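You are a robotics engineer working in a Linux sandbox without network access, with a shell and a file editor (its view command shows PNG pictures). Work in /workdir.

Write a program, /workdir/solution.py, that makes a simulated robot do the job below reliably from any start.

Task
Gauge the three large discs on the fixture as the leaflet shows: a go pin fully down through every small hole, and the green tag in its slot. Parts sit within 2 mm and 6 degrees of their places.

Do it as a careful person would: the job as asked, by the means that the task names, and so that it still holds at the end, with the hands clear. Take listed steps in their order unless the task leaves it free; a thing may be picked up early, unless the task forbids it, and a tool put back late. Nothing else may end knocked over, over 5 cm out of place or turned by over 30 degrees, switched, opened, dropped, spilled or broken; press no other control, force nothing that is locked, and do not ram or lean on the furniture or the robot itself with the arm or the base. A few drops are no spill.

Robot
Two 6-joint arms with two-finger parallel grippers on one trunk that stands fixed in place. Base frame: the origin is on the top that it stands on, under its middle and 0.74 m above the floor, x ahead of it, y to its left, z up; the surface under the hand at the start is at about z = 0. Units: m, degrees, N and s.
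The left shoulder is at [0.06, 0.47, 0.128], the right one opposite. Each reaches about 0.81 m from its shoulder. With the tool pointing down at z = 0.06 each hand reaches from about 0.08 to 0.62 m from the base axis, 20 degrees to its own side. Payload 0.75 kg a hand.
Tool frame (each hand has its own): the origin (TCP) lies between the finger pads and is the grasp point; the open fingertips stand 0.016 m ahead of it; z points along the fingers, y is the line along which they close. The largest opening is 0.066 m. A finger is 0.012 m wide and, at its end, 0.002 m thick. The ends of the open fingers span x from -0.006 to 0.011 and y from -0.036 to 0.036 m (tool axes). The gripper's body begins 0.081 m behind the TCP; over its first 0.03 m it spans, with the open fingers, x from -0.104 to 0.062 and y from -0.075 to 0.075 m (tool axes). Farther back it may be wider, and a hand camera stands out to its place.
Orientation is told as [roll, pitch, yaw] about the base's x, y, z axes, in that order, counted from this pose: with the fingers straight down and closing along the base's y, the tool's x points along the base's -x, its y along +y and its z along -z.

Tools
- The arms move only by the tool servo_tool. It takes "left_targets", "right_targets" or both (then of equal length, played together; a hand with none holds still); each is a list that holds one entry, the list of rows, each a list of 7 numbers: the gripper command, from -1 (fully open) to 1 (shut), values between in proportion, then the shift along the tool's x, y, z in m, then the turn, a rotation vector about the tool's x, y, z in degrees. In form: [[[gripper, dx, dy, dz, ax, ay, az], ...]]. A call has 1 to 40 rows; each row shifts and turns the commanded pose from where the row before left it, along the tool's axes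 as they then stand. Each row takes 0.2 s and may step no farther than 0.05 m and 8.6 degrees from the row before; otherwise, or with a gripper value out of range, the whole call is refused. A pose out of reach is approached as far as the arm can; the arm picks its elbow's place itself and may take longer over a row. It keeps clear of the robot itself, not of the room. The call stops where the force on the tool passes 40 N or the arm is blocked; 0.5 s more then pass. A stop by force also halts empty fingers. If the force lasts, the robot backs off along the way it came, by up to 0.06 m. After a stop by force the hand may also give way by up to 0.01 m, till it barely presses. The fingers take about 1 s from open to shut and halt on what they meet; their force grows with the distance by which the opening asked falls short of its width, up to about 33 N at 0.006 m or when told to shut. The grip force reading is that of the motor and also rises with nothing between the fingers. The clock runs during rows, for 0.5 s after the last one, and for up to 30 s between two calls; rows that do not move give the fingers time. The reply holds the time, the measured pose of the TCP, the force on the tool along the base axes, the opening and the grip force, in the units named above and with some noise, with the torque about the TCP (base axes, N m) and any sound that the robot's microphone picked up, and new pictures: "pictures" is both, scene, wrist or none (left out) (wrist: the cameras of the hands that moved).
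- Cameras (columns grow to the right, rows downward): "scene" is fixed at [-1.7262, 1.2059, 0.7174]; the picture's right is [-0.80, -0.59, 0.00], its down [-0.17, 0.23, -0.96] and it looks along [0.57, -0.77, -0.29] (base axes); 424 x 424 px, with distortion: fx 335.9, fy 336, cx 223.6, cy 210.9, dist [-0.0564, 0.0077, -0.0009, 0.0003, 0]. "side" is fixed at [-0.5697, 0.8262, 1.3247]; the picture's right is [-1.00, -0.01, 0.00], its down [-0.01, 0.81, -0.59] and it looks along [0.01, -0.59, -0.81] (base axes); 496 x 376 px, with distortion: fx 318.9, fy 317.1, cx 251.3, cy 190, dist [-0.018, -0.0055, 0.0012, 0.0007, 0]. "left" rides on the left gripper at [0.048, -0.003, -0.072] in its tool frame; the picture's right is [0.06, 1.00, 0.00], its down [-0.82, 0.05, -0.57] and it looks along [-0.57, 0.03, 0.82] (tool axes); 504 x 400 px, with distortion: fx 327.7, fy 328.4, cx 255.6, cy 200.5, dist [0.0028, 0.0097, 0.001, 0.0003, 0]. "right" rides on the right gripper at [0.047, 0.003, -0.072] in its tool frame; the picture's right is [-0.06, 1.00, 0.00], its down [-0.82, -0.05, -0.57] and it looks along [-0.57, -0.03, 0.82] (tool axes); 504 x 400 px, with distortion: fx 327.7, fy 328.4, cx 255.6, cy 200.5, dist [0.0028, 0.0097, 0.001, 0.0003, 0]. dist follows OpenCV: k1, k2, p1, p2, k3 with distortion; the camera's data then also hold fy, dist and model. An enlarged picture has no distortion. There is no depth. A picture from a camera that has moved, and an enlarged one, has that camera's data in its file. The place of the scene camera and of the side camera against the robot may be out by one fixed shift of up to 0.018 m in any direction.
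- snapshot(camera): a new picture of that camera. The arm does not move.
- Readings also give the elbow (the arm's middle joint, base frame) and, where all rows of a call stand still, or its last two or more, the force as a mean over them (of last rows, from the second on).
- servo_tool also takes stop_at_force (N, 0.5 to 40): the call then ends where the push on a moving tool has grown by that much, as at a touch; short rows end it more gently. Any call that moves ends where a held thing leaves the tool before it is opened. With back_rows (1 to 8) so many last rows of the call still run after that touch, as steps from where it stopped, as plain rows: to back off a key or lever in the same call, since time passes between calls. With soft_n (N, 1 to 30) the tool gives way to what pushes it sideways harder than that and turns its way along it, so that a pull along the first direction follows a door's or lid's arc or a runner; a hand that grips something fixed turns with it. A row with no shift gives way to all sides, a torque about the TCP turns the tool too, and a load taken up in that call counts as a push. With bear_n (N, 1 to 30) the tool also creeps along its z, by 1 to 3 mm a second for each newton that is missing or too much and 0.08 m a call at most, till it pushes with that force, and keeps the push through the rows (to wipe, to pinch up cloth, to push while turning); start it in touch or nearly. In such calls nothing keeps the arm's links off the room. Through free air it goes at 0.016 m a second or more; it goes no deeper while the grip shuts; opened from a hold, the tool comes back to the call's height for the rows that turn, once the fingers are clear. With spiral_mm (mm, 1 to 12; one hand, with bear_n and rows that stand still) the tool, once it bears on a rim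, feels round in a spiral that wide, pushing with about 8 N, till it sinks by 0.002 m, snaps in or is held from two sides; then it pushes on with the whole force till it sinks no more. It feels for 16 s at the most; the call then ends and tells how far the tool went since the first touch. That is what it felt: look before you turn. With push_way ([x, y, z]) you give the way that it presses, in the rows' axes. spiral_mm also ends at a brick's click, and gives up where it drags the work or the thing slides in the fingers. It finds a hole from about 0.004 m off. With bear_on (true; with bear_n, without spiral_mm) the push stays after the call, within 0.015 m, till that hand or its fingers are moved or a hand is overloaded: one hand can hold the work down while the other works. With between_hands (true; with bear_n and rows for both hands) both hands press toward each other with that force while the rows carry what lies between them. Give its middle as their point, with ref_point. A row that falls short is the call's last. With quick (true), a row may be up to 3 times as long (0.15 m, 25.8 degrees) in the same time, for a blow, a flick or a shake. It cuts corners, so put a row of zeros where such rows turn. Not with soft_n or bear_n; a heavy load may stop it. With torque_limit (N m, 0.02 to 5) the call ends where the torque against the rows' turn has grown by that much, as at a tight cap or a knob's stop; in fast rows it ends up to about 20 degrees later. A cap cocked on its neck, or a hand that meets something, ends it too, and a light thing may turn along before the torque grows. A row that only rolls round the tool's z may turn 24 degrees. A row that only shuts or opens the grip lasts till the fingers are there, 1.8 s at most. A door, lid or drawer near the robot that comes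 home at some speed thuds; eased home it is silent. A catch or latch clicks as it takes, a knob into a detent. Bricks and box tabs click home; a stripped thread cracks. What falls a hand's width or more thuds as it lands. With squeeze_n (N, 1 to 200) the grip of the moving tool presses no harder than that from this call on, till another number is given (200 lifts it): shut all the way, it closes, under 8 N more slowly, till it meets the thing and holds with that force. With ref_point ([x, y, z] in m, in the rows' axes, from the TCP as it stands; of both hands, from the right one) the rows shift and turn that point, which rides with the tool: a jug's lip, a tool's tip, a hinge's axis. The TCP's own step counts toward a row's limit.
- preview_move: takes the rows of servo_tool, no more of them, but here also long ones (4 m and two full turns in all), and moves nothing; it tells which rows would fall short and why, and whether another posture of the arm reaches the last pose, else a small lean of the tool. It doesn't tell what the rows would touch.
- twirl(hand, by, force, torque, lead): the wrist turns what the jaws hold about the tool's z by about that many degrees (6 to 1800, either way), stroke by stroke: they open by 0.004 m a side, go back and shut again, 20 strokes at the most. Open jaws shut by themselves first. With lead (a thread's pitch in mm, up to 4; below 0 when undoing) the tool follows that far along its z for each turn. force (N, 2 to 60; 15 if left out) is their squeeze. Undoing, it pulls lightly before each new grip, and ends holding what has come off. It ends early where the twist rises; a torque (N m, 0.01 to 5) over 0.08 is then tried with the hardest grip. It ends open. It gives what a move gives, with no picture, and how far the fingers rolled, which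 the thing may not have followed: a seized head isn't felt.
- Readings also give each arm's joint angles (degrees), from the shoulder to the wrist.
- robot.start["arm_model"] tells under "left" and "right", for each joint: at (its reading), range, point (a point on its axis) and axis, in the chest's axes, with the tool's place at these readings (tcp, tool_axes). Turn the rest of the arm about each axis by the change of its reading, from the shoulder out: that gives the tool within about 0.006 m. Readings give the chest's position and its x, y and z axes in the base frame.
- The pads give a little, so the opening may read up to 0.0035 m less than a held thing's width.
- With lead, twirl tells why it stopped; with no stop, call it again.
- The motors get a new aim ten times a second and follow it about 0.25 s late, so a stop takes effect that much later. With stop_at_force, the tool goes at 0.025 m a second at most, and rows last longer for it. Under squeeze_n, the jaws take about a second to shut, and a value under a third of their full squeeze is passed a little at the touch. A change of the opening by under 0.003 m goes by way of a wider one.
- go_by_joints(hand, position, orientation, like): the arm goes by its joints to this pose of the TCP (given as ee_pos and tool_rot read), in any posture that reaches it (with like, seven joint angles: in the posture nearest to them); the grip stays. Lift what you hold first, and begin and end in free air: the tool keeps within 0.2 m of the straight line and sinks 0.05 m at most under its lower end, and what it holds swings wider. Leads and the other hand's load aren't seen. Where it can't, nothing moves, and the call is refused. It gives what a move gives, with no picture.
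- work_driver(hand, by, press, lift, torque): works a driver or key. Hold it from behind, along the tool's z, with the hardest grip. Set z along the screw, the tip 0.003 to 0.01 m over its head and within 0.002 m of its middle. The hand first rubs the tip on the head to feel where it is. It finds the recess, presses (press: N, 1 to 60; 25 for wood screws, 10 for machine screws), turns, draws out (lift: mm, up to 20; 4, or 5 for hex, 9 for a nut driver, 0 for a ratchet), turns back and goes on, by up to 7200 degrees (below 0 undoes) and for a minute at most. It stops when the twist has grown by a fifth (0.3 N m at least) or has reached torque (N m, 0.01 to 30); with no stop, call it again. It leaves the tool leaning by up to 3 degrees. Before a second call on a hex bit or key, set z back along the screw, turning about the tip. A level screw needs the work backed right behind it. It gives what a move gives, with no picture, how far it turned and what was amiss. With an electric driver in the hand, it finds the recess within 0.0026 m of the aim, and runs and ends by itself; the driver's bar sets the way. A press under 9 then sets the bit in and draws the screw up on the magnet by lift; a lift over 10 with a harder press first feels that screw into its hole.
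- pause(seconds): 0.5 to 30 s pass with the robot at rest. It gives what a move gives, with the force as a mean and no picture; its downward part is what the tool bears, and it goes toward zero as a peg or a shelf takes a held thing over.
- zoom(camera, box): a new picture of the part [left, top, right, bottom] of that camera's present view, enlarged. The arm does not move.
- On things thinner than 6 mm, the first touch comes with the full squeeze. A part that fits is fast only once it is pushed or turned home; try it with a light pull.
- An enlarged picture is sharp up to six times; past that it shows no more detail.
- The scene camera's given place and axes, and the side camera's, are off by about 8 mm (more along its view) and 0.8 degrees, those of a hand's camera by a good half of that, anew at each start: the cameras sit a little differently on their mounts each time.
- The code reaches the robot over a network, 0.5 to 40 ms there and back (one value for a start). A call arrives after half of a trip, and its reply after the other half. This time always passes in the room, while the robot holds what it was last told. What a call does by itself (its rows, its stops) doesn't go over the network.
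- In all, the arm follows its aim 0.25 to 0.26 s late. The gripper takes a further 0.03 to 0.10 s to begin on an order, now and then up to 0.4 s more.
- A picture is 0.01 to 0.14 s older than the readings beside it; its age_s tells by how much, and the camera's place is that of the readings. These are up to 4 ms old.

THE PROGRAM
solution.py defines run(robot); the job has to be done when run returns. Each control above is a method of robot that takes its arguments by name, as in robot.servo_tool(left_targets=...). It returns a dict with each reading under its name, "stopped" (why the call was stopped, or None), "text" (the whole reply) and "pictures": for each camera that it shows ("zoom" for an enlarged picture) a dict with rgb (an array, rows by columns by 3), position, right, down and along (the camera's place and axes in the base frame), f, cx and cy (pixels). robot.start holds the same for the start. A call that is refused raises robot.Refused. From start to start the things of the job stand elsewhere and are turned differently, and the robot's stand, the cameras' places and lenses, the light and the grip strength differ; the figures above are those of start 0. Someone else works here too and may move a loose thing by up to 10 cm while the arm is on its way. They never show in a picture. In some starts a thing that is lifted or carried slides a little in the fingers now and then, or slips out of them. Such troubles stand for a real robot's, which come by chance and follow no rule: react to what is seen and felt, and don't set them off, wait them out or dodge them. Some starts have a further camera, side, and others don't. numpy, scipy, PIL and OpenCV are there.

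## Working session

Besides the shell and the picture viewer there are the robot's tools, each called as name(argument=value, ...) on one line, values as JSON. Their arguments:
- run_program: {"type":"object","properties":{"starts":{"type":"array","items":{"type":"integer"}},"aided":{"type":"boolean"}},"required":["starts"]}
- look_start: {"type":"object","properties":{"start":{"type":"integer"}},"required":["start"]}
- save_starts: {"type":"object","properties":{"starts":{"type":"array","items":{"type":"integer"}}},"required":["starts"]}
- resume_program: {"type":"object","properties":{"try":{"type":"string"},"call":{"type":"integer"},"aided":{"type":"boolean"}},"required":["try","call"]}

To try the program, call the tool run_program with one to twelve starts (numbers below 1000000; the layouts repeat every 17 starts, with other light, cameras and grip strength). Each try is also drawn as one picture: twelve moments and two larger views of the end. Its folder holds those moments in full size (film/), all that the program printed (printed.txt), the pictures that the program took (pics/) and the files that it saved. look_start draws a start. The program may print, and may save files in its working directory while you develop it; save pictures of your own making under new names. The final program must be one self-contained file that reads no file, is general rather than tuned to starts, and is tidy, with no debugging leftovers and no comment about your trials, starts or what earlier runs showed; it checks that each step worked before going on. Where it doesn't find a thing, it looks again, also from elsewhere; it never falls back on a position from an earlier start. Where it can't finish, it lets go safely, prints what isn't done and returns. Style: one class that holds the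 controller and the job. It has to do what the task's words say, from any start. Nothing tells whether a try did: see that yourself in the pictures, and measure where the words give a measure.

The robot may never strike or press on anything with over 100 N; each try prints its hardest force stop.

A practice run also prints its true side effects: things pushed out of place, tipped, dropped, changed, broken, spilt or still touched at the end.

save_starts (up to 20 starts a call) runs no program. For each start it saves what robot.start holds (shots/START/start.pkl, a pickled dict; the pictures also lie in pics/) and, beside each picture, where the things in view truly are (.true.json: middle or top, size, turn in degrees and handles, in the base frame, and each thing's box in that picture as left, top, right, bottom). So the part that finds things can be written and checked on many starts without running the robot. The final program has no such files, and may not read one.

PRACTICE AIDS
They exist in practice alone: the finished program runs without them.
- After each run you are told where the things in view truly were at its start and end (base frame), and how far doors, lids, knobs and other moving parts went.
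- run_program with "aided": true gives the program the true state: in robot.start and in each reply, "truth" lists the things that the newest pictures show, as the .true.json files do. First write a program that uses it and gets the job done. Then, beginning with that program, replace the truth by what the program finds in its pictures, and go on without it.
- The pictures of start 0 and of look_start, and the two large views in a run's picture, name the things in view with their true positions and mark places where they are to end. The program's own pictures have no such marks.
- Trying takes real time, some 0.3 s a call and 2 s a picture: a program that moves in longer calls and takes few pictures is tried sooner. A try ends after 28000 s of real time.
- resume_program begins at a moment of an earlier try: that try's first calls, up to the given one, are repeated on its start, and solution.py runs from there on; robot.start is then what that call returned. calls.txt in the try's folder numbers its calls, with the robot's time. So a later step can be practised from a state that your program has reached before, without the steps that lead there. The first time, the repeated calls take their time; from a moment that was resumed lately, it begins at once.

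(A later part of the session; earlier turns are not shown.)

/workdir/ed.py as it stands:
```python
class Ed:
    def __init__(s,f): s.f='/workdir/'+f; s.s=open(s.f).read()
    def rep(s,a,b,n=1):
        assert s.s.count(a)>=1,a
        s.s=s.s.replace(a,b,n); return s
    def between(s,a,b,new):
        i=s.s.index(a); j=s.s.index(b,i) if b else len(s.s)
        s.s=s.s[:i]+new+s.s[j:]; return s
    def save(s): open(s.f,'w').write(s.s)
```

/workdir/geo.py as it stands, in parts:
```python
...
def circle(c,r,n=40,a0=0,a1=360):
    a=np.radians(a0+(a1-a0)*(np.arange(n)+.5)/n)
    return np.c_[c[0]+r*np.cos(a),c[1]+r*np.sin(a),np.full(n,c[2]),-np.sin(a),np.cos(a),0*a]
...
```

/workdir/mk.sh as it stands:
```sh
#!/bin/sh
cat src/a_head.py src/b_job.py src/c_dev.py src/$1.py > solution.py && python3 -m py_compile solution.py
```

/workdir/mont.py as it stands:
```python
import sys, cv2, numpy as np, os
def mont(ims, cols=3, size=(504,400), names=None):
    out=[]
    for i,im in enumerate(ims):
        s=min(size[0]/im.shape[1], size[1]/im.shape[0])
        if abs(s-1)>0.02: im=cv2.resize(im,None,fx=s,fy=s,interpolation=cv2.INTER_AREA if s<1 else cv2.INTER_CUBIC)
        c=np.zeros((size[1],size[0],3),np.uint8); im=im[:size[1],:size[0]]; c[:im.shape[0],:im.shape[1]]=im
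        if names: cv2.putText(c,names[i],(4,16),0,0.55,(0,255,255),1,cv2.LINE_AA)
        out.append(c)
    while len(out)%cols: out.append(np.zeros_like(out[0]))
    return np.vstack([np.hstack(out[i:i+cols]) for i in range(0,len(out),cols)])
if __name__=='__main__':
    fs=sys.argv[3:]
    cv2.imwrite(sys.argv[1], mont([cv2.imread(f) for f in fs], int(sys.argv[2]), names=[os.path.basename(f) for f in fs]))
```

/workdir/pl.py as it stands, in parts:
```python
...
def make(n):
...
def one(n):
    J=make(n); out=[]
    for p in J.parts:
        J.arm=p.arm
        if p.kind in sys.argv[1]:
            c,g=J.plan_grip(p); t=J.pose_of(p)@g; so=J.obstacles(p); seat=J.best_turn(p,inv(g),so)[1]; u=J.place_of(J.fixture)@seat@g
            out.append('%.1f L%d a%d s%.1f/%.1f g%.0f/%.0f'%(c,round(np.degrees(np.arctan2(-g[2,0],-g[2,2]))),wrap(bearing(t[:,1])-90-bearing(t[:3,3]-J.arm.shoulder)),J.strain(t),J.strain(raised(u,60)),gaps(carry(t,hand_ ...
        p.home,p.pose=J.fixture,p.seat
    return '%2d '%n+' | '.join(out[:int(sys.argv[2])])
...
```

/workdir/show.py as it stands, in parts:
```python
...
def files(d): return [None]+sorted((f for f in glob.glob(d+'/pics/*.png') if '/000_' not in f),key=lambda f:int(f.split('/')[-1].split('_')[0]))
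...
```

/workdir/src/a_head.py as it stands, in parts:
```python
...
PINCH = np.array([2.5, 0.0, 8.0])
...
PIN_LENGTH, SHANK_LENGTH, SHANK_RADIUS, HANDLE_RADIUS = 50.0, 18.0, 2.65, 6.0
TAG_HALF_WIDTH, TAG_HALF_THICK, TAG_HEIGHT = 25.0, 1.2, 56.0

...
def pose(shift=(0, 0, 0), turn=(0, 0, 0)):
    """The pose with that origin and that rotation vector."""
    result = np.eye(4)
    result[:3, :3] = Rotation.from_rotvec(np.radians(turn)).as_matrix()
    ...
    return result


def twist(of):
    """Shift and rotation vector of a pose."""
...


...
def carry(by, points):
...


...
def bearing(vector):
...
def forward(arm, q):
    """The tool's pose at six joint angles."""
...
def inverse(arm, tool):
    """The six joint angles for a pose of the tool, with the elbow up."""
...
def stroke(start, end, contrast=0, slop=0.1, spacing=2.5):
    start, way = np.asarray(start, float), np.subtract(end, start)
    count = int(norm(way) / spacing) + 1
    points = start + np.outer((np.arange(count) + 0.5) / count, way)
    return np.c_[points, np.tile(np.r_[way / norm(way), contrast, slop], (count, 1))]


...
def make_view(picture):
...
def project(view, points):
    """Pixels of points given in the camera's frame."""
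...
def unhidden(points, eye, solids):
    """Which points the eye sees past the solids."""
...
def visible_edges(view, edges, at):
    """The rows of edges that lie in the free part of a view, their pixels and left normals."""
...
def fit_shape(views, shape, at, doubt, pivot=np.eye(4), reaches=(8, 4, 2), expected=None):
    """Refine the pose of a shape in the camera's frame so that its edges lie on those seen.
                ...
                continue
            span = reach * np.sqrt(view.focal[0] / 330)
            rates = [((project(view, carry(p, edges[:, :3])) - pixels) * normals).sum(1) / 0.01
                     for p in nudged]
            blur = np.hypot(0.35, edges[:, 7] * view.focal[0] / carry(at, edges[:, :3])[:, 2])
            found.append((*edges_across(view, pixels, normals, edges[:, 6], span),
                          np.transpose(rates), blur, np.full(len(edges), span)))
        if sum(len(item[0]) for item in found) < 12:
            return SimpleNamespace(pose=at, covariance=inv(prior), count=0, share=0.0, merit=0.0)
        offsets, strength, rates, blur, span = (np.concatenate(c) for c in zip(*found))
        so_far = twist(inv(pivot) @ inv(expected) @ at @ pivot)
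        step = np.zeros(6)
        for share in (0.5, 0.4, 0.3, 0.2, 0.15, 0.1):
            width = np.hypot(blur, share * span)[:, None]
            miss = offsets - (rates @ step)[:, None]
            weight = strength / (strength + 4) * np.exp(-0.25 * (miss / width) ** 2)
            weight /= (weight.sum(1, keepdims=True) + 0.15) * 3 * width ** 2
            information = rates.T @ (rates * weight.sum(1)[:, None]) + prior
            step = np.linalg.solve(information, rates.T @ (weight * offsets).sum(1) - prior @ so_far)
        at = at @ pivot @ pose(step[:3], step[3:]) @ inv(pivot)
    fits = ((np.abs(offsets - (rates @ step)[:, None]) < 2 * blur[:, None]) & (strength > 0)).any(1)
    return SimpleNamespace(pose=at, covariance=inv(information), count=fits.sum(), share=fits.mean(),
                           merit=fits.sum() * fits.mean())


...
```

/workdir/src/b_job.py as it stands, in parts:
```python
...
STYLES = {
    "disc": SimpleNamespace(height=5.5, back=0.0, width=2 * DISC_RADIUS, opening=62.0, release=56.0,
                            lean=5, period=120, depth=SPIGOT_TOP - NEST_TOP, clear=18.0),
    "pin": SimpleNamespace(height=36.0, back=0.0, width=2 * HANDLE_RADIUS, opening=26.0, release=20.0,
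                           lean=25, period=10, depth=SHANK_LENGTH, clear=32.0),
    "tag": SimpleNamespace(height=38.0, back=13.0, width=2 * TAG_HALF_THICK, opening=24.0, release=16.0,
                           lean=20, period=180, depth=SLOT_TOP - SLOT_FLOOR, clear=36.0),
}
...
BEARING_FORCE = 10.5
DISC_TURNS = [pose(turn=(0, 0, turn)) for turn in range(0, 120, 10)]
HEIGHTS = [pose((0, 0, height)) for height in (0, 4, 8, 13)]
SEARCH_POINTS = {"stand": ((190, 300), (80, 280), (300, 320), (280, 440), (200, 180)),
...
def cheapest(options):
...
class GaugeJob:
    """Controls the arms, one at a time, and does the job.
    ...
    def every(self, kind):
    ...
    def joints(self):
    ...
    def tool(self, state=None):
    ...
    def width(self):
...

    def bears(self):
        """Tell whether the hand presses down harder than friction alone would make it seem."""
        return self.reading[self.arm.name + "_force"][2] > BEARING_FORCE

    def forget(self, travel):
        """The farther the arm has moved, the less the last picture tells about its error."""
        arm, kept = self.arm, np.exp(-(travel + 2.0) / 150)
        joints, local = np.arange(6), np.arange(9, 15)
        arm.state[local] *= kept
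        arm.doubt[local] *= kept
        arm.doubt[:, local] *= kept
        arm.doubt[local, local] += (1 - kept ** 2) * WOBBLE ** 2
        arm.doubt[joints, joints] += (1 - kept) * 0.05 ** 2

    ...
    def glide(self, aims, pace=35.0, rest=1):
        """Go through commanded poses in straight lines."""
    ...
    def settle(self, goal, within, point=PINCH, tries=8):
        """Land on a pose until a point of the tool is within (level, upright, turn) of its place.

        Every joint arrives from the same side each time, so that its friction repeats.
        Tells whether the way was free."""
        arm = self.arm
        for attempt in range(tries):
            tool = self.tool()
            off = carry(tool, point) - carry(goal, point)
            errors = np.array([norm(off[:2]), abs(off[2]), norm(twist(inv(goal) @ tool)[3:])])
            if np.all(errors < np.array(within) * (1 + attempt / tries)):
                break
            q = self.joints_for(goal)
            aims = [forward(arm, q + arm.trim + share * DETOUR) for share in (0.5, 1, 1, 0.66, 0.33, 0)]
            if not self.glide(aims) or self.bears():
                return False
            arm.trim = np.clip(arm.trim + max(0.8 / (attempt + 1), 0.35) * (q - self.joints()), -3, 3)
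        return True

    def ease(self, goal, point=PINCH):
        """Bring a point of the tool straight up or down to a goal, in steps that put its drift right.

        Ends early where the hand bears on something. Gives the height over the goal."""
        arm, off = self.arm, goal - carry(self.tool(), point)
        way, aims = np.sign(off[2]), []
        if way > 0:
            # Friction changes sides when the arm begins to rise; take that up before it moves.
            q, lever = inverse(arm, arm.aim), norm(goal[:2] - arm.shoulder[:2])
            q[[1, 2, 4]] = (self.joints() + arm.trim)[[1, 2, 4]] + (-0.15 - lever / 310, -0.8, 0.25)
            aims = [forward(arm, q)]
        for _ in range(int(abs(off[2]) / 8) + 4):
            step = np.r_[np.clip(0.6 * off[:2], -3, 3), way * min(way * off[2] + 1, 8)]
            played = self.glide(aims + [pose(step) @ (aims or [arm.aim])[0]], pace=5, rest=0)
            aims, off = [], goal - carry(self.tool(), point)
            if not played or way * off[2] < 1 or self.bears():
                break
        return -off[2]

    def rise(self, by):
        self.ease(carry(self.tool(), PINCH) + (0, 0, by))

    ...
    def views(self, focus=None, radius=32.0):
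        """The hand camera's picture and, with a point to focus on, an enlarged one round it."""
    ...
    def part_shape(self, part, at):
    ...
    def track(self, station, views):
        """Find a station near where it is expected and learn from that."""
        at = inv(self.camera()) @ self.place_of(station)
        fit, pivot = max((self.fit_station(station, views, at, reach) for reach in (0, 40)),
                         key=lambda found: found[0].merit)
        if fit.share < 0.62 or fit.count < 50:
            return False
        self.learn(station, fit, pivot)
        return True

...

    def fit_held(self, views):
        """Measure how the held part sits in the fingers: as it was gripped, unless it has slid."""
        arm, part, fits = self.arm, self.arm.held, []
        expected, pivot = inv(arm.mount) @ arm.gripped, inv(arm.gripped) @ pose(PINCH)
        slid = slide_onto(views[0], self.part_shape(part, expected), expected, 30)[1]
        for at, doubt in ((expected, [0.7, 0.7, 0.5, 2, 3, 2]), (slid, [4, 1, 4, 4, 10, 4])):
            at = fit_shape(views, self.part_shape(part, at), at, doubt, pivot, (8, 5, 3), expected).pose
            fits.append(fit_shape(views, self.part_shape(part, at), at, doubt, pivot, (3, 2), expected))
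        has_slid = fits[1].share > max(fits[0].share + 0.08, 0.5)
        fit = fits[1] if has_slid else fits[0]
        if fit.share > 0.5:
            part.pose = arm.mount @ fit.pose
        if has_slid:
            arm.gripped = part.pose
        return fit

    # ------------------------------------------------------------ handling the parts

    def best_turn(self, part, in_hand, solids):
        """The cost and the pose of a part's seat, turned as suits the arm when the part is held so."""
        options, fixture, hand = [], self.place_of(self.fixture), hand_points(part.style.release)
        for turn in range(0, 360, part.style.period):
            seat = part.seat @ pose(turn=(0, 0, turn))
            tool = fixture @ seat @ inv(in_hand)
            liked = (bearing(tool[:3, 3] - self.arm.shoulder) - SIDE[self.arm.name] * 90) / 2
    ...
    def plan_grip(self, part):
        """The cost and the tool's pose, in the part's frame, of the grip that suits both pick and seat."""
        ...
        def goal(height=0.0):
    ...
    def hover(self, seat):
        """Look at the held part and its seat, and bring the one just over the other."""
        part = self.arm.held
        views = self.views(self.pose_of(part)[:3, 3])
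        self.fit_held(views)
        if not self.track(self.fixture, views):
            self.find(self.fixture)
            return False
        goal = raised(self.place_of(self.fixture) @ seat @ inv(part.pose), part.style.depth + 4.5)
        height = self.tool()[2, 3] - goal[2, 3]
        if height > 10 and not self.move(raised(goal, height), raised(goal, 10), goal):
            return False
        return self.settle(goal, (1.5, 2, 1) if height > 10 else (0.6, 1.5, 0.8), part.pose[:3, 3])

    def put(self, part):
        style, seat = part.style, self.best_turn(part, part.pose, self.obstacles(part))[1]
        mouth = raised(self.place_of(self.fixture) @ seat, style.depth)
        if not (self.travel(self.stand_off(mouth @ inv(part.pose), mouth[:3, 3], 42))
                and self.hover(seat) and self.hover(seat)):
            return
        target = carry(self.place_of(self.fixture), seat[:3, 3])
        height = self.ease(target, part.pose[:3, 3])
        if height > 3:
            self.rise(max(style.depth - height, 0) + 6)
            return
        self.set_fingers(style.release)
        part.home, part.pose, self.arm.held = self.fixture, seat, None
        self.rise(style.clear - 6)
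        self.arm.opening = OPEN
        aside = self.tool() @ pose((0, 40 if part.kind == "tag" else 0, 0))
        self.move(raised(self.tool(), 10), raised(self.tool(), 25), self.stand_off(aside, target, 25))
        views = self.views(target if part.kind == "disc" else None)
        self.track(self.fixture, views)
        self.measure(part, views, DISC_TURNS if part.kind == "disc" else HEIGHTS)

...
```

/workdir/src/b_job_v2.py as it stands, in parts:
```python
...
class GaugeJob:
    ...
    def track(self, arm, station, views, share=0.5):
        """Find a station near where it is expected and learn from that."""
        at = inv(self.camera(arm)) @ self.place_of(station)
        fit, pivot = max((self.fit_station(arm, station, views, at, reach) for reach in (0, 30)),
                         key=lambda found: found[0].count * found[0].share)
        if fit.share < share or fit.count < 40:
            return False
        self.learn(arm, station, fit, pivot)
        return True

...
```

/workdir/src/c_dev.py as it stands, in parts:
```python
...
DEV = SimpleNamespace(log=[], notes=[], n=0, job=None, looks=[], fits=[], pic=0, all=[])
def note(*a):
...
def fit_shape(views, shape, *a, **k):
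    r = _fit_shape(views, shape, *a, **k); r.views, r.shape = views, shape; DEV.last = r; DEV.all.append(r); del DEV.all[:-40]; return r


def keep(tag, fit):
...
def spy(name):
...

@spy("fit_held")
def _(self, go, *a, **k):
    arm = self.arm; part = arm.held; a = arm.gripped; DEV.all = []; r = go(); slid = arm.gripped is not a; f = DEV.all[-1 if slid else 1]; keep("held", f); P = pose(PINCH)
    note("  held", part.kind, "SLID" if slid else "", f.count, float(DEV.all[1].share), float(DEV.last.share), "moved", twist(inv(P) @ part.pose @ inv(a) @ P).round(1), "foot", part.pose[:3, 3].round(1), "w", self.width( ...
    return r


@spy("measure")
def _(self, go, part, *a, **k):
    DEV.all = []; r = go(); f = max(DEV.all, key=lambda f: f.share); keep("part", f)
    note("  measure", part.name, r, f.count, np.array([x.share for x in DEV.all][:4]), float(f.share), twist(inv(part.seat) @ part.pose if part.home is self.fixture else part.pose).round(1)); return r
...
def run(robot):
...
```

```bash
cd /workdir && python3 - <<'E'
from ed import Ed
Ed('pl.py').rep("""            c,g=J.plan_grip(p);""","""            if p.kind=='pin':
                first=p.pose; res=[]
                for o in J.every('pin'):
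                    if o.home is J.rack:
                        o.pose,p.pose=p.pose,o.pose; res.append((J.plan_grip(p)[0],o)); o.pose,p.pose=p.pose,o.pose
                o=cheapest(res)[1]; o.pose,p.pose=p.pose,o.pose
            c,g=J.plan_grip(p);""").save()
E
export OMP_NUM_THREADS=1 OPENBLAS_NUM_THREADS=1; time python3 pl.py pin 9 6 11 12 16 8 3; python3 - <<'E'
import sys; sys.argv=['','pin','1']
import cProfile,pstats,pl
J=pl.make(3); p=J.parts[1]; J.arm=p.arm
cProfile.run('J.plan_grip(p)','/tmp/pr'); pstats.Stats('/tmp/pr').sort_stats('cumtime').print_stats(10)
E
```

```text
 6 0.6 L20 a44 s0.0/0.0 g7/7 | 0.8 L20 a35 s0.1/0.0 g7/5 | 0.5 L15 a-3 s0.1/0.0 g12/8 | 0.7 L25 a-104 s0.0/0.0 g7/8 | 0.8 L25 a-113 s0.0/0.0 g8/5 | 0.7 L15 a6 s0.1/0.1 g13/8 | 0.8 L25 a120 s0.1/0.0 g15/8 | 1.2 L25 a128 s0.2/0.0 g15/5 | 1.1 L25 a125 s0.2/0.0 g15/8
11 0.6 L20 a-39 s0.1/0.0 g7/7 | 0.7 L20 a38 s0.1/0.0 g7/5 | 0.5 L15 a0 s0.1/0.0 g12/8 | 0.7 L25 a110 s0.0/0.0 g7/8 | 0.8 L25 a-110 s0.0/0.0 g7/5 | 0.7 L15 a0 s0.2/0.1 g12/8 | 0.9 L25 a-123 s0.2/0.0 g15/8 | 1.1 L25 a122 s0.2/0.0 g15/5 | 1.1 L10 a0 s0.3/0.0 g16/6
12 0.6 L20 a64 s0.0/0.0 g7/7 | 0.8 L25 a-113 s0.1/0.0 g13/5 | 0.7 L25 a-104 s0.0/0.0 g13/6 | 0.9 L20 a-89 s0.1/0.0 g6/7 | 1.2 L25 a129 s0.2/0.0 g15/5 | 1.0 L20 a131 s0.2/0.0 g7/8 | 1.3 L10 a0 s0.5/0.0 g11/6 | 2.5 L35 a130 s0.8/0.0 g15/5 | 5.4 L45 a-135 s2.0/0.0 g15/7
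16 0.7 L20 a-53 s0.0/0.1 g7/5 | 0.8 L20 a-45 s0.1/0.0 g7/5 | 1.0 L10 a-6 s0.0/0.2 g14/6 | 1.1 L35 a103 s0.1/0.1 g8/8 | 0.9 L25 a112 s0.0/0.0 g13/6 | 1.4 L30 a93 s0.0/0.1 g10/3 | 0.9 L25 a-112 s0.1/0.1 g15/8 | 1.2 L25 a-121 s0.2/0.0 g15/5 | 1.5 L25 a131 s0.3/0.0 g15/6
 8 0.8 L40 a64 s0.0/0.1 g13/7 | 1.1 L40 a61 s0.0/0.1 g13/5 | 0.6 L35 a49 s0.0/0.0 g11/8 | 0.5 L30 a66 s0.0/0.0 g13/7 | 0.7 L30 a54 s0.0/0.0 g13/5 | 0.4 L25 a52 s0.0/0.0 g13/8 | 0.4 L15 a5 s0.0/0.0 g15/5 | 0.6 L15 a-3 s0.0/0.0 g13/5 | 0.5 L25 a67 s0.0/0.0 g15/8
 3 0.5 L30 a-48 s0.0/0.0 g7/7 | 0.7 L30 a-74 s0.0/0.0 g10/5 | 0.3 L25 a40 s0.0/0.0 g10/8 | 0.4 L15 a2 s0.0/0.0 g9/5 | 0.6 L25 a-43 s0.0/0.0 g15/5 | 0.4 L20 a6 s0.1/0.0 g11/8 | 0.3 L15 a0 s0.0/0.0 g14/5 | 0.6 L25 a40 s0.0/0.0 g15/5 | 0.3 L20 a4 s0.1/0.0 g15/8
Wed Dec 23 06:32:58 2026    /tmp/pr

         215771 function calls (215763 primitive calls) in 1.127 seconds

   Ordered by: cumulative time
   List reduced from 147 to 10 due to restriction <10>

   ncalls  tottime  percall  cumtime  percall filename:lineno(function)
        1    0.000    0.000    1.127    1.127 {built-in method builtins.exec}
        1    0.000    0.000    1.127    1.127 <string>:1(<module>)
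        1    0.011    0.011    1.127    1.127 <string>:404(plan_grip)
      400    0.006    0.000    0.640    0.002 <string>:252(crowding)
      400    0.393    0.001    0.631    0.002 <string>:245(gaps)
        8    0.007    0.001    0.464    0.058 <string>:391(best_turn)
      544    0.019    0.000    0.361    0.001 <string>:135(strain)
      544    0.008    0.000    0.234    0.000 <string>:80(joints_for)
      400    0.190    0.000    0.190    0.000 {method 'reduceat' of 'numpy.ufunc' objects}
      544    0.089    0.000    0.187    0.000 <string>:105(inverse)


real	2m31.439s
user	3m28.844s
sys	1m28.312s
```

```bash
cd /workdir && cp src/b_job_v3.py src/b_job.py && cat > off.py <<'E'
"""replay looks of a run offline"""
import glob,pickle,sys,time,copy,numpy as np,cv2
exec(open('src/a_head.py').read()); exec(open('src/b_job.py').read())
from show import files
np.set_printoptions(suppress=True,linewidth=200,precision=2)
def looks(run,want=lambda J,l:True):
    d='runs/'+run if not run.startswith('runs') else run; D=pickle.load(open(d+'/log.pkl','rb')); F=files(d)
    P={p['id']:p for r in D['log'] for p in r.get('pictures',{}).values()}
    for l in D['looks']:
        J=GaugeJob.__new__(GaugeJob); J.__dict__.update(l['job']); J.reading=l['reading']
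        for p in J.parts: p.style=STYLES[p.kind]
        if not want(J,l): continue
        V=[]
        for i,f in zip(l['ids'],l['free']):
            v=make_view(dict(P[i],rgb=cv2.imread(F[i])[...,::-1])); v.free=cv2.imdecode(f,0); v.id=i; V.append(v)
        yield J,V,l
def draw(v,shape,at,k=2,im=None,col=(255,0,255)):
    if im is None: im=cv2.resize(v.rgb[...,::-1].clip(0,255).astype(np.uint8),None,fx=k,fy=k,interpolation=cv2.INTER_CUBIC)
    e=np.vstack(shape[0]); e=e[unhidden(e[:,:3],inv(at)[:3,3],shape[1])]
    for u in visible_edges(v,e,at)[1]: cv2.circle(im,(int(round(((u[0]+.5)*k-.5)*16)),int(round(((u[1]+.5)*k-.5)*16))),14,col,-1,cv2.LINE_AA,4)
    return im
E
cat > /tmp/tg.py <<'E'
import sys; sys.path.insert(0,'.')
import off; from off import *
for d in sorted(glob.glob('runs/01[23]*')):
    for n,(J,V,l) in enumerate(looks(d,lambda J,l:J.arm.held and J.arm.held.kind=='tag' and len(l['ids'])==2)):
        if n>1: break
        out=[]; g=J.arm.gripped
        for t in (0.9,1.0,1.1,1.2):
            off.TAG_HALF_THICK=t; J.arm.gripped=g; f=J.fit_held(V); c=carry(J.arm.held.pose,[(0,25,0),(0,-25,0)]); c=c[np.argsort(-c[:,0])]
            out.append('%.2f (%.1f %.1f)'%(f.share,c[0,1],c[1,1]))
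        print(d[5:],V[1].id,' '.join(out),'cam',inv(f.pose)[0,3].round(1))
E
python3 /tmp/tg.py
```

```text
012_start38 113 0.76 (0.3 1.4) 0.71 (0.5 1.7) 0.93 (0.0 -0.2) 0.94 (0.1 -0.1) cam -1.3
012_start38 115 0.72 (0.5 1.7) 0.83 (0.4 1.5) 0.90 (0.4 1.4) 0.94 (0.3 1.2) cam 1.3
012_start50 120 0.84 (-0.0 0.0) 0.90 (0.0 0.1) 0.93 (0.1 0.1) 0.95 (0.2 0.3) cam -6.5
012_start50 122 0.86 (-0.0 -0.1) 0.95 (0.0 -0.0) 0.98 (0.1 0.1) 0.97 (0.1 0.2) cam -6.5
013_start10 113 0.78 (-0.1 -0.0) 0.84 (0.0 -0.0) 0.89 (0.1 0.1) 0.90 (0.2 0.2) cam -3.2
013_start10 115 0.81 (0.3 1.3) 0.89 (0.1 -0.0) 0.90 (0.2 0.1) 0.91 (0.2 0.2) cam -3.2
013_start11 113 0.81 (0.1 -0.2) 0.91 (0.1 0.0) 0.92 (0.1 0.1) 0.95 (0.2 0.3) cam -5.7
013_start11 115 0.89 (0.0 -0.0) 0.93 (0.1 0.1) 0.95 (0.1 0.2) 0.95 (0.2 0.3) cam -5.7
013_start12 145 0.69 (-0.5 -1.6) 0.75 (-0.4 -1.5) 0.85 (-0.3 -1.3) 0.88 (-0.2 -1.2) cam -1.4
013_start12 147 0.64 (-1.4 -1.9) 0.68 (-1.2 -1.9) 0.67 (-0.5 -1.6) 0.64 (-0.7 -1.6) cam -1.5
013_start13 113 0.92 (-0.1 0.7) 0.92 (0.1 0.9) 0.86 (0.2 0.3) 0.88 (0.5 1.4) cam -1.0
013_start13 115 0.97 (-0.3 -0.2) 0.97 (0.1 -0.1) 0.96 (0.2 0.0) 0.98 (0.2 0.1) cam -3.0
013_start14 113 0.74 (0.0 0.0) 0.83 (0.1 0.1) 0.87 (0.1 0.2) 0.86 (0.2 0.3) cam -5.4
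013_start14 115 0.85 (-0.1 -0.2) 0.90 (0.0 -0.0) 0.92 (0.1 0.0) 0.94 (0.1 0.1) cam -5.6
013_start3 113 0.79 (0.1 -0.0) 0.82 (0.2 0.0) 0.88 (0.2 0.2) 0.86 (0.2 0.3) cam -5.8
013_start3 115 0.83 (-0.1 -0.1) 0.94 (0.0 -0.0) 0.94 (0.1 0.1) 0.92 (0.1 0.2) cam -5.9
013_start7 113 0.86 (0.0 -0.0) 0.92 (0.1 0.1) 0.93 (0.1 0.2) 0.92 (0.2 0.3) cam -7.5
013_start7 115 0.88 (-0.1 -0.0) 0.95 (-0.0 0.1) 0.96 (0.0 0.1) 0.97 (0.1 0.2) cam -7.5
013_start9 113 0.76 (0.1 0.3) 0.91 (0.1 0.2) 0.97 (0.1 0.0) 0.99 (0.0 -0.1) cam 1.1
013_start9 115 0.85 (0.2 0.2) 0.92 (0.1 0.1) 0.93 (0.0 -0.0) 0.94 (-0.0 -0.1) cam 1.2
```

```bash
cd /workdir && python3 - <<'E'
from ed import Ed
a=Ed('src/a_head.py')
a.rep("25.0, 1.2, 56.0","25.0, 1.1, 56.0").rep("count = int(norm(way) / spacing) + 1","count = max(int(norm(way) / spacing) + 1, 4)")
a.rep("count=0, share=0.0, merit=0.0)","count=0, misses=0, share=0.0, surprise=0.0)")
a.rep("""    return SimpleNamespace(pose=at, covariance=inv(information), count=fits.sum(), share=fits.mean(),
                           merit=fits.sum() * fits.mean())
""","""    return SimpleNamespace(pose=at, covariance=inv(information), count=fits.sum(), misses=(~fits).sum(),
                           share=fits.mean(), surprise=np.square((so_far + step) / doubt).sum())


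def merit(fit):
    \"\"\"How strongly the edges speak for a fit, less how unlikely its pose was.\"\"\"
    return fit.count - 2 * fit.misses - 1.5 * fit.surprise
""").save()
b=Ed('src/b_job.py')
b.rep("found[0].merit","found[0].count * found[0].share",9)
b.rep("clear=18.0)","clear=18.0, play=2.0, push=12.0)").rep("clear=32.0)","clear=32.0, play=0.3, push=9.0)").rep("clear=36.0)","clear=36.0, play=0.03, push=9.0)")
b.rep("height=38.0, back=13.0","height=36.0, back=16.0").rep("opening=24.0, release=16.0","opening=24.0, release=10.0")
b.between("    def fit_held(","    # ------------------------------------------------------------ handling",'''    def fit_held(self, views):
        """Measure how the held part sits in the fingers: as it was gripped, or pivoted, or slid along its axis."""
        arm, part, fits = self.arm, self.arm.held, []
        pinch = pose(PINCH, (0, bearing(arm.gripped[[2, 0], 2]), 0))
        play = part.style.play
        for turn, slide in SLIPS:
            pivot = inv(arm.gripped) @ pinch @ pose((0, 0, slide))
            at = expected = inv(arm.mount) @ pinch @ pose(turn=(0, turn, 0)) @ inv(pivot)
            doubt = [0.5 + abs(turn) / 40, play / 3, 3 if slide else 0.5, play, 4, play]
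            for used, reaches in ((views[:1], (8, 4)), (views, (4, 2))):
                fit = fit_shape(used, self.part_shape(part, at), at, doubt, pivot, reaches, expected)
                at = fit.pose
            fits.append((-merit(fit) + abs(turn) / 6 + 6 * bool(slide), fit))
            if len(fits) == 1 and fit.surprise < 3 and fit.misses <= 0.1 * fit.count:
                break
        fit = cheapest(fits)[1]
        if fit.misses > 0.5 * fit.count:
            return False
        part.pose = arm.mount @ fit.pose
        if fit is not fits[0][1]:
            arm.gripped = part.pose
        return True

''')
b.rep("HEIGHTS = [","SLIPS = sorted(((turn, slide) for turn in range(-30, 31, 6) for slide in range(-4, 13, 4)), key=norm)\nHEIGHTS = [")
b.rep("""        self.fit_held(views)
        if not self.track""","""        if not self.fit_held(views):
            return False
        if not self.track""")
b.between("    def ease(","    def rise(",'''    def ease(self, goal, point=PINCH, stride=8.0, push=BEARING_FORCE):
        """Bring a point of the tool straight up or down to a goal, in steps that put its drift right.

        The steps shorten as the hand begins to bear, and end at that push. Gives the height over the goal."""
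        arm, off = self.arm, goal - carry(self.tool(), point)
        way, aims = np.sign(off[2]), []
        if way > 0:
            # Friction changes sides when the arm begins to rise; take that up before it moves.
            q, lever = inverse(arm, arm.aim), norm(goal[:2] - arm.shoulder[:2])
            q[[1, 2, 4]] = (self.joints() + arm.trim)[[1, 2, 4]] + (-0.15 - lever / 310, -0.8, 0.25)
            aims = [forward(arm, q)]
        for _ in range(int(1.5 * abs(off[2]) / stride) + 4):
            length = min(way * off[2] + 1, stride * np.clip((push - self.bearing_force()) / 4.5, 0.3, 1))
            step = pose(np.r_[np.clip(0.5 * off[:2], -3, 3), way * length])
            played = self.glide(aims + [step @ (aims or [arm.aim])[0]], pace=5, rest=0)
            aims, off = [], goal - carry(self.tool(), point)
            if not played or way * off[2] < 1 or self.bearing_force() > push:
                break
        return -off[2]

''')
b.between("    def bears(","    def forget(",'''    def bearing_force(self):
        """How hard the hand seems to press down; friction alone makes it up to 6 N."""
        return self.reading[self.arm.name + "_force"][2]

''').rep("self.bears()","self.bearing_force() > BEARING_FORCE")
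b.rep("height = self.ease(target, part.pose[:3, 3])","height = self.ease(target, part.pose[:3, 3], 3.0, style.push)")
b.save()
c=Ed('src/c_dev.py')
c.between('@spy("fit_held")','@spy("measure")','''@spy("fit_held")
def _(self, go, *a, **k):
    arm = self.arm; part = arm.held; a = arm.gripped; DEV.all = []; r = go(); slid = arm.gripped is not a; P = pose(PINCH)
    f = next((f for f in DEV.all if np.allclose(arm.mount @ f.pose, part.pose)), DEV.all[1]); keep("held", f)
    note("  held", part.kind, "SLID" if slid else "", "" if r else "FAILED", len(DEV.all) // 2, "null", DEV.all[1].count, DEV.all[1].misses, float(DEV.all[1].surprise), "best", f.count, f.misses, float(f.surprise),
         "moved", twist(inv(P) @ part.pose @ inv(a) @ P).round(1), "foot", part.pose[:3, 3].round(1), "w", self.width())
    return r


''').rep("del DEV.all[:-40]","del DEV.all[:-400]").save()
E
cat > /tmp/hf.py <<'E'
import sys; sys.path.insert(0,'.')
import off; from off import *
from multiprocessing import Pool
_f=off.fit_shape; ALL=[]
def fs(*a,**k): r=_f(*a,**k); ALL.append(r); return r
off.fit_shape=fs
P=pose(PINCH)
def flat(g,kind):
    c=g[:3,3]+g[:3,2]*STYLES[kind].height; z=g[:3,2]*(1,0,1); z/=norm(z); x=np.array([0,np.sign(g[1,0]),0]) if kind=='tag' else g[:3,0]-z*(z@g[:3,0]); x=x/norm(x)
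    r=np.eye(4); r[:3,:3]=np.c_[x,np.cross(z,x),z]; r[:3,3]=c*(1,0,1)-z*STYLES[kind].height; return r
def one(d):
    out=[d]; last=None; T=0; full=0; sh=[]
    for J,V,l in looks(d,lambda J,l:J.arm.held and len(l['ids'])==2):
        p=J.arm.held
        if last!=p.name: g=flat(J.arm.gripped,p.kind)
        J.arm.gripped=g; last=p.name; ALL.clear(); t=time.time(); r=J.fit_held(V); T+=time.time()-t; full+=len(ALL)>2
        f=next((f for f in ALL if np.allclose(J.arm.mount@f.pose,p.pose)),ALL[1]); m=twist(inv(P)@p.pose@inv(g)@P)
        if p.kind=='pin' and J.arm.gripped is g: sh.append(np.r_[f.share,f.surprise,m])
        if not r or J.arm.gripped is not g: out.append(f'  {p.name} p{V[1].id} {r} null {ALL[1].count} {ALL[1].misses} {ALL[1].surprise:.1f} best {f.count} {f.misses} {f.surprise:.1f} {m.round(1)} foot {p.pose[:3,3].round(1)}')
        g=J.arm.gripped
    out[0]+=f' time {T:.0f} full {full} min {np.min(sh,0)[0]:.2f} med {np.median(sh,0)}'
    return '\n'.join(out)
print('\n'.join(Pool(2).map(one,sorted(glob.glob('runs/'+sys.argv[1]+'*')))))
E
export OMP_NUM_THREADS=1 OPENBLAS_NUM_THREADS=1; python3 /tmp/hf.py '01[23]'
```

```text
runs/012_start38 time 13 full 15 min 0.79 med [ 0.89  0.94 -0.25  0.01  0.24 -0.05 -0.97  0.02]
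  pin 1 p23 True null 74 23 3.7 best 83 18 7.7 [-1.1  0.   1.5  0.2  6.7 -0.2] foot [28.5 -0.1 33.2]
  tag 1 p113 True null 139 14 1.3 best 147 8 0.8 [-2.1 -0.  -4.1  0.   9.7  0. ] foot [ 7.5 -0.  41.9]
runs/012_start50 time 9 full 13 min 0.67 med [ 0.87  0.94 -0.09  0.02  0.14  0.05 -1.17 -0.01]
  pin 3 p42 True null 30 13 1.7 best 32 11 3.5 [ 0.   0.   0.1 -0.4 -0.9  0. ] foot [ 7.9  0.3 42.2]
  pin 5 p70 True null 59 2 5.6 best 61 1 1.6 [ 0.1 -0.   1.8  0.1 -1.2 -0. ] foot [14.  -0.1 41.8]
  pin 6 p78 True null 75 15 0.9 best 78 12 2.4 [-0.2  0.   0.4 -0.  -0.6  0. ] foot [24.6  0.  37. ]
  tag 1 p124 True null 116 14 1.4 best 119 12 1.5 [-0.3  0.  -0.8 -0.   0.   0. ] foot [-0.1  0.  46.2]
runs/013_start10 time 12 full 14 min 0.77 med [ 0.89  0.76 -0.08  0.    0.19 -0.09 -1.14  0.03]
  disc 2 p46 True null 263 18 3.5 best 264 17 1.3 [ 0.4  0.1 -0.9 -0.4 -1.1  0. ] foot [ 1.   0.2 11.1]
  tag 1 p113 True null 123 20 0.5 best 124 15 1.8 [-0.5 -0.  -1.1 -0.   2.9  0. ] foot [ 0.6  0.  46.2]
runs/013_start11 time 10 full 13 min 0.68 med [ 0.83  1.14 -0.18  0.02  0.16 -0.12 -1.09  0.03]
runs/013_start12 time 24 full 29 min 0.74 med [ 0.9   0.32 -0.08  0.01 -0.01 -0.03 -0.5   0.01]
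  pin 2 p37 True null 24 16 4.7 best 46 5 5.5 [-1.8 -0.1 -2.2  0.1 11.7 -0. ] foot [ 7.2 -0.1 39. ]
  pin 2 p41 True null 56 12 11.4 best 62 8 1.6 [-0.1 -0.  -1.7 -0.1  8.7  0. ] foot [11.7 -0.1 36.2]
  disc 2 p58 True null 267 16 39.7 best 270 14 0.4 [-0.6 -0.   3.4  0.3 -0.  -0.3] foot [ 1.1 -0.  15.3]
  pin 7 p109 True null 51 4 3.1 best 51 4 1.4 [-0.4 -0.  -0.4 -0.1  4.9  0. ] foot [10.5  0.  40.5]
  pin 7 p113 True null 26 30 2.3 best 69 6 5.0 [-1.3 -0.  -0.4 -0.1 12.4  0. ] foot [16.1  0.1 37.6]
  pin 7 p117 True null 46 31 5.9 best 78 7 1.6 [-0.7  0.  -1.6  0.1 14.1 -0.1] foot [22.1  0.  31.8]
  tag 1 p159 True null 153 10 6.1 best 157 9 4.1 [-0.7  0.  -0.4 -0.   4.  -0. ] foot [11.7  0.  45.3]
runs/013_start13 time 17 full 23 min 0.83 med [ 0.91  0.85 -0.06 -0.03  0.    0.11 -0.98 -0.03]
  pin 4 p55 True null 10 34 2.7 best 58 1 1.9 [ 1.7 -0.1  4.7  0.3  2.7 -0.1] foot [15.  -0.2 44.3]
  pin 5 p65 True null 38 9 0.6 best 41 4 3.3 [-0.2 -0.  -0.3  0.3 -0.4 -0.1] foot [11.  -0.2 40.6]
  pin 9 p105 True null 48 7 0.4 best 49 6 1.5 [-0.  -0.  -0.   0.1 -1.6 -0. ] foot [13.5 -0.1 39.7]
  tag 1 p119 True null 114 12 9.4 best 128 8 1.8 [ 1.2 -0.   1.6 -0.   4.2  0. ] foot [16.4  0.  46.7]
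  tag 1 p121 True null 116 20 0.6 best 119 17 2.3 [ 0.4  0.   0.4 -0.  -1.2  0. ] foot [16.   0.  47.4]
  tag 1 p129 True null 106 15 3.3 best 117 18 4.7 [ 0.6  0.  -0.2 -0.   1.2  0. ] foot [17.5  0.  46.9]
  tag 1 p131 True null 113 8 4.8 best 123 14 2.5 [-0.2 -0.   0.1  0.   0.1  0. ] foot [17.3  0.  46.9]
runs/013_start14 time 11 full 11 min 0.73 med [ 0.94  1.1  -0.16  0.01  0.15 -0.01 -1.28  0.01]
  disc 2 p46 True null 32 236 8.4 best 247 28 24.5 [ 2.7 -0.   3.9  0.   0.3 -1.7] foot [ 4.3  0.  15.1]
  pin 4 p57 True null 66 9 0.7 best 68 7 1.7 [-0.2  0.   0.3  0.  -1.4 -0. ] foot [17.7 -0.  39.2]
  pin 5 p63 True null 42 10 5.3 best 47 8 5.0 [ 2.  -0.1  8.6  0.5 -8.2 -0.1] foot [ 8.8 -0.4 50.8]
  disc 3 p80 True null 79 201 22.8 best 269 18 0.3 [ 0.   0.1  7.7 -0.7 -0.3  0.6] foot [ 3.2  0.1 18.7]
runs/013_start3 time 13 full 15 min 0.78 med [ 0.91  0.67 -0.06 -0.01  0.12  0.04 -1.08 -0.02]
  pin 3 p39 True null 55 6 0.4 best 56 5 1.4 [-0.2  0.   0.   0.1 -1.6 -0. ] foot [14.9 -0.  41.1]
  pin 4 p57 True null 55 13 0.2 best 57 11 3.3 [-0.2 -0.   0.2 -0.  -1.   0. ] foot [16.1 -0.  39.2]
runs/013_start7 time 7 full 7 min 0.75 med [ 0.94  1.04 -0.21 -0.01  0.19  0.16 -1.27 -0.07]
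runs/013_start9 time 5 full 7 min 0.82 med [ 0.93  0.9  -0.12  0.03  0.11 -0.14 -1.37  0.06]
  pin 7 p91 True null 58 15 1.2 best 62 11 3.3 [-0.2  0.   0.3 -0.1 -1.6  0. ] foot [16.9  0.1 38.7]
```

```bash
cd /workdir && cat > /tmp/pv.py <<'E'
import sys; sys.path.insert(0,'.')
import off; from off import *
ims=[]
for d,i in (('012_start38',23),('012_start50',78),('013_start14',63),('013_start12',117),('013_start9',91),('012_start50',42)):
    for J,V,l in looks(d,lambda J,l:l['ids'][-1]==i):
        p=J.arm.held; J.fit_held(V); at=inv(J.arm.mount)@p.pose; k=4
        im=draw(V[1],J.part_shape(p,at),at,k); u=project(V[1],at[:3,3])*k; x,y=int(u[0]),int(u[1])
        im=cv2.copyMakeBorder(im,600,600,600,600,0); ims.append(im[y+600-130:y+600+670,x+600-270:x+600+270])
cv2.imwrite('my/a.png',np.vstack([np.hstack(ims[:3]),np.hstack(ims[3:])]))
E
python3 /tmp/pv.py
```

```text
(no output)
```

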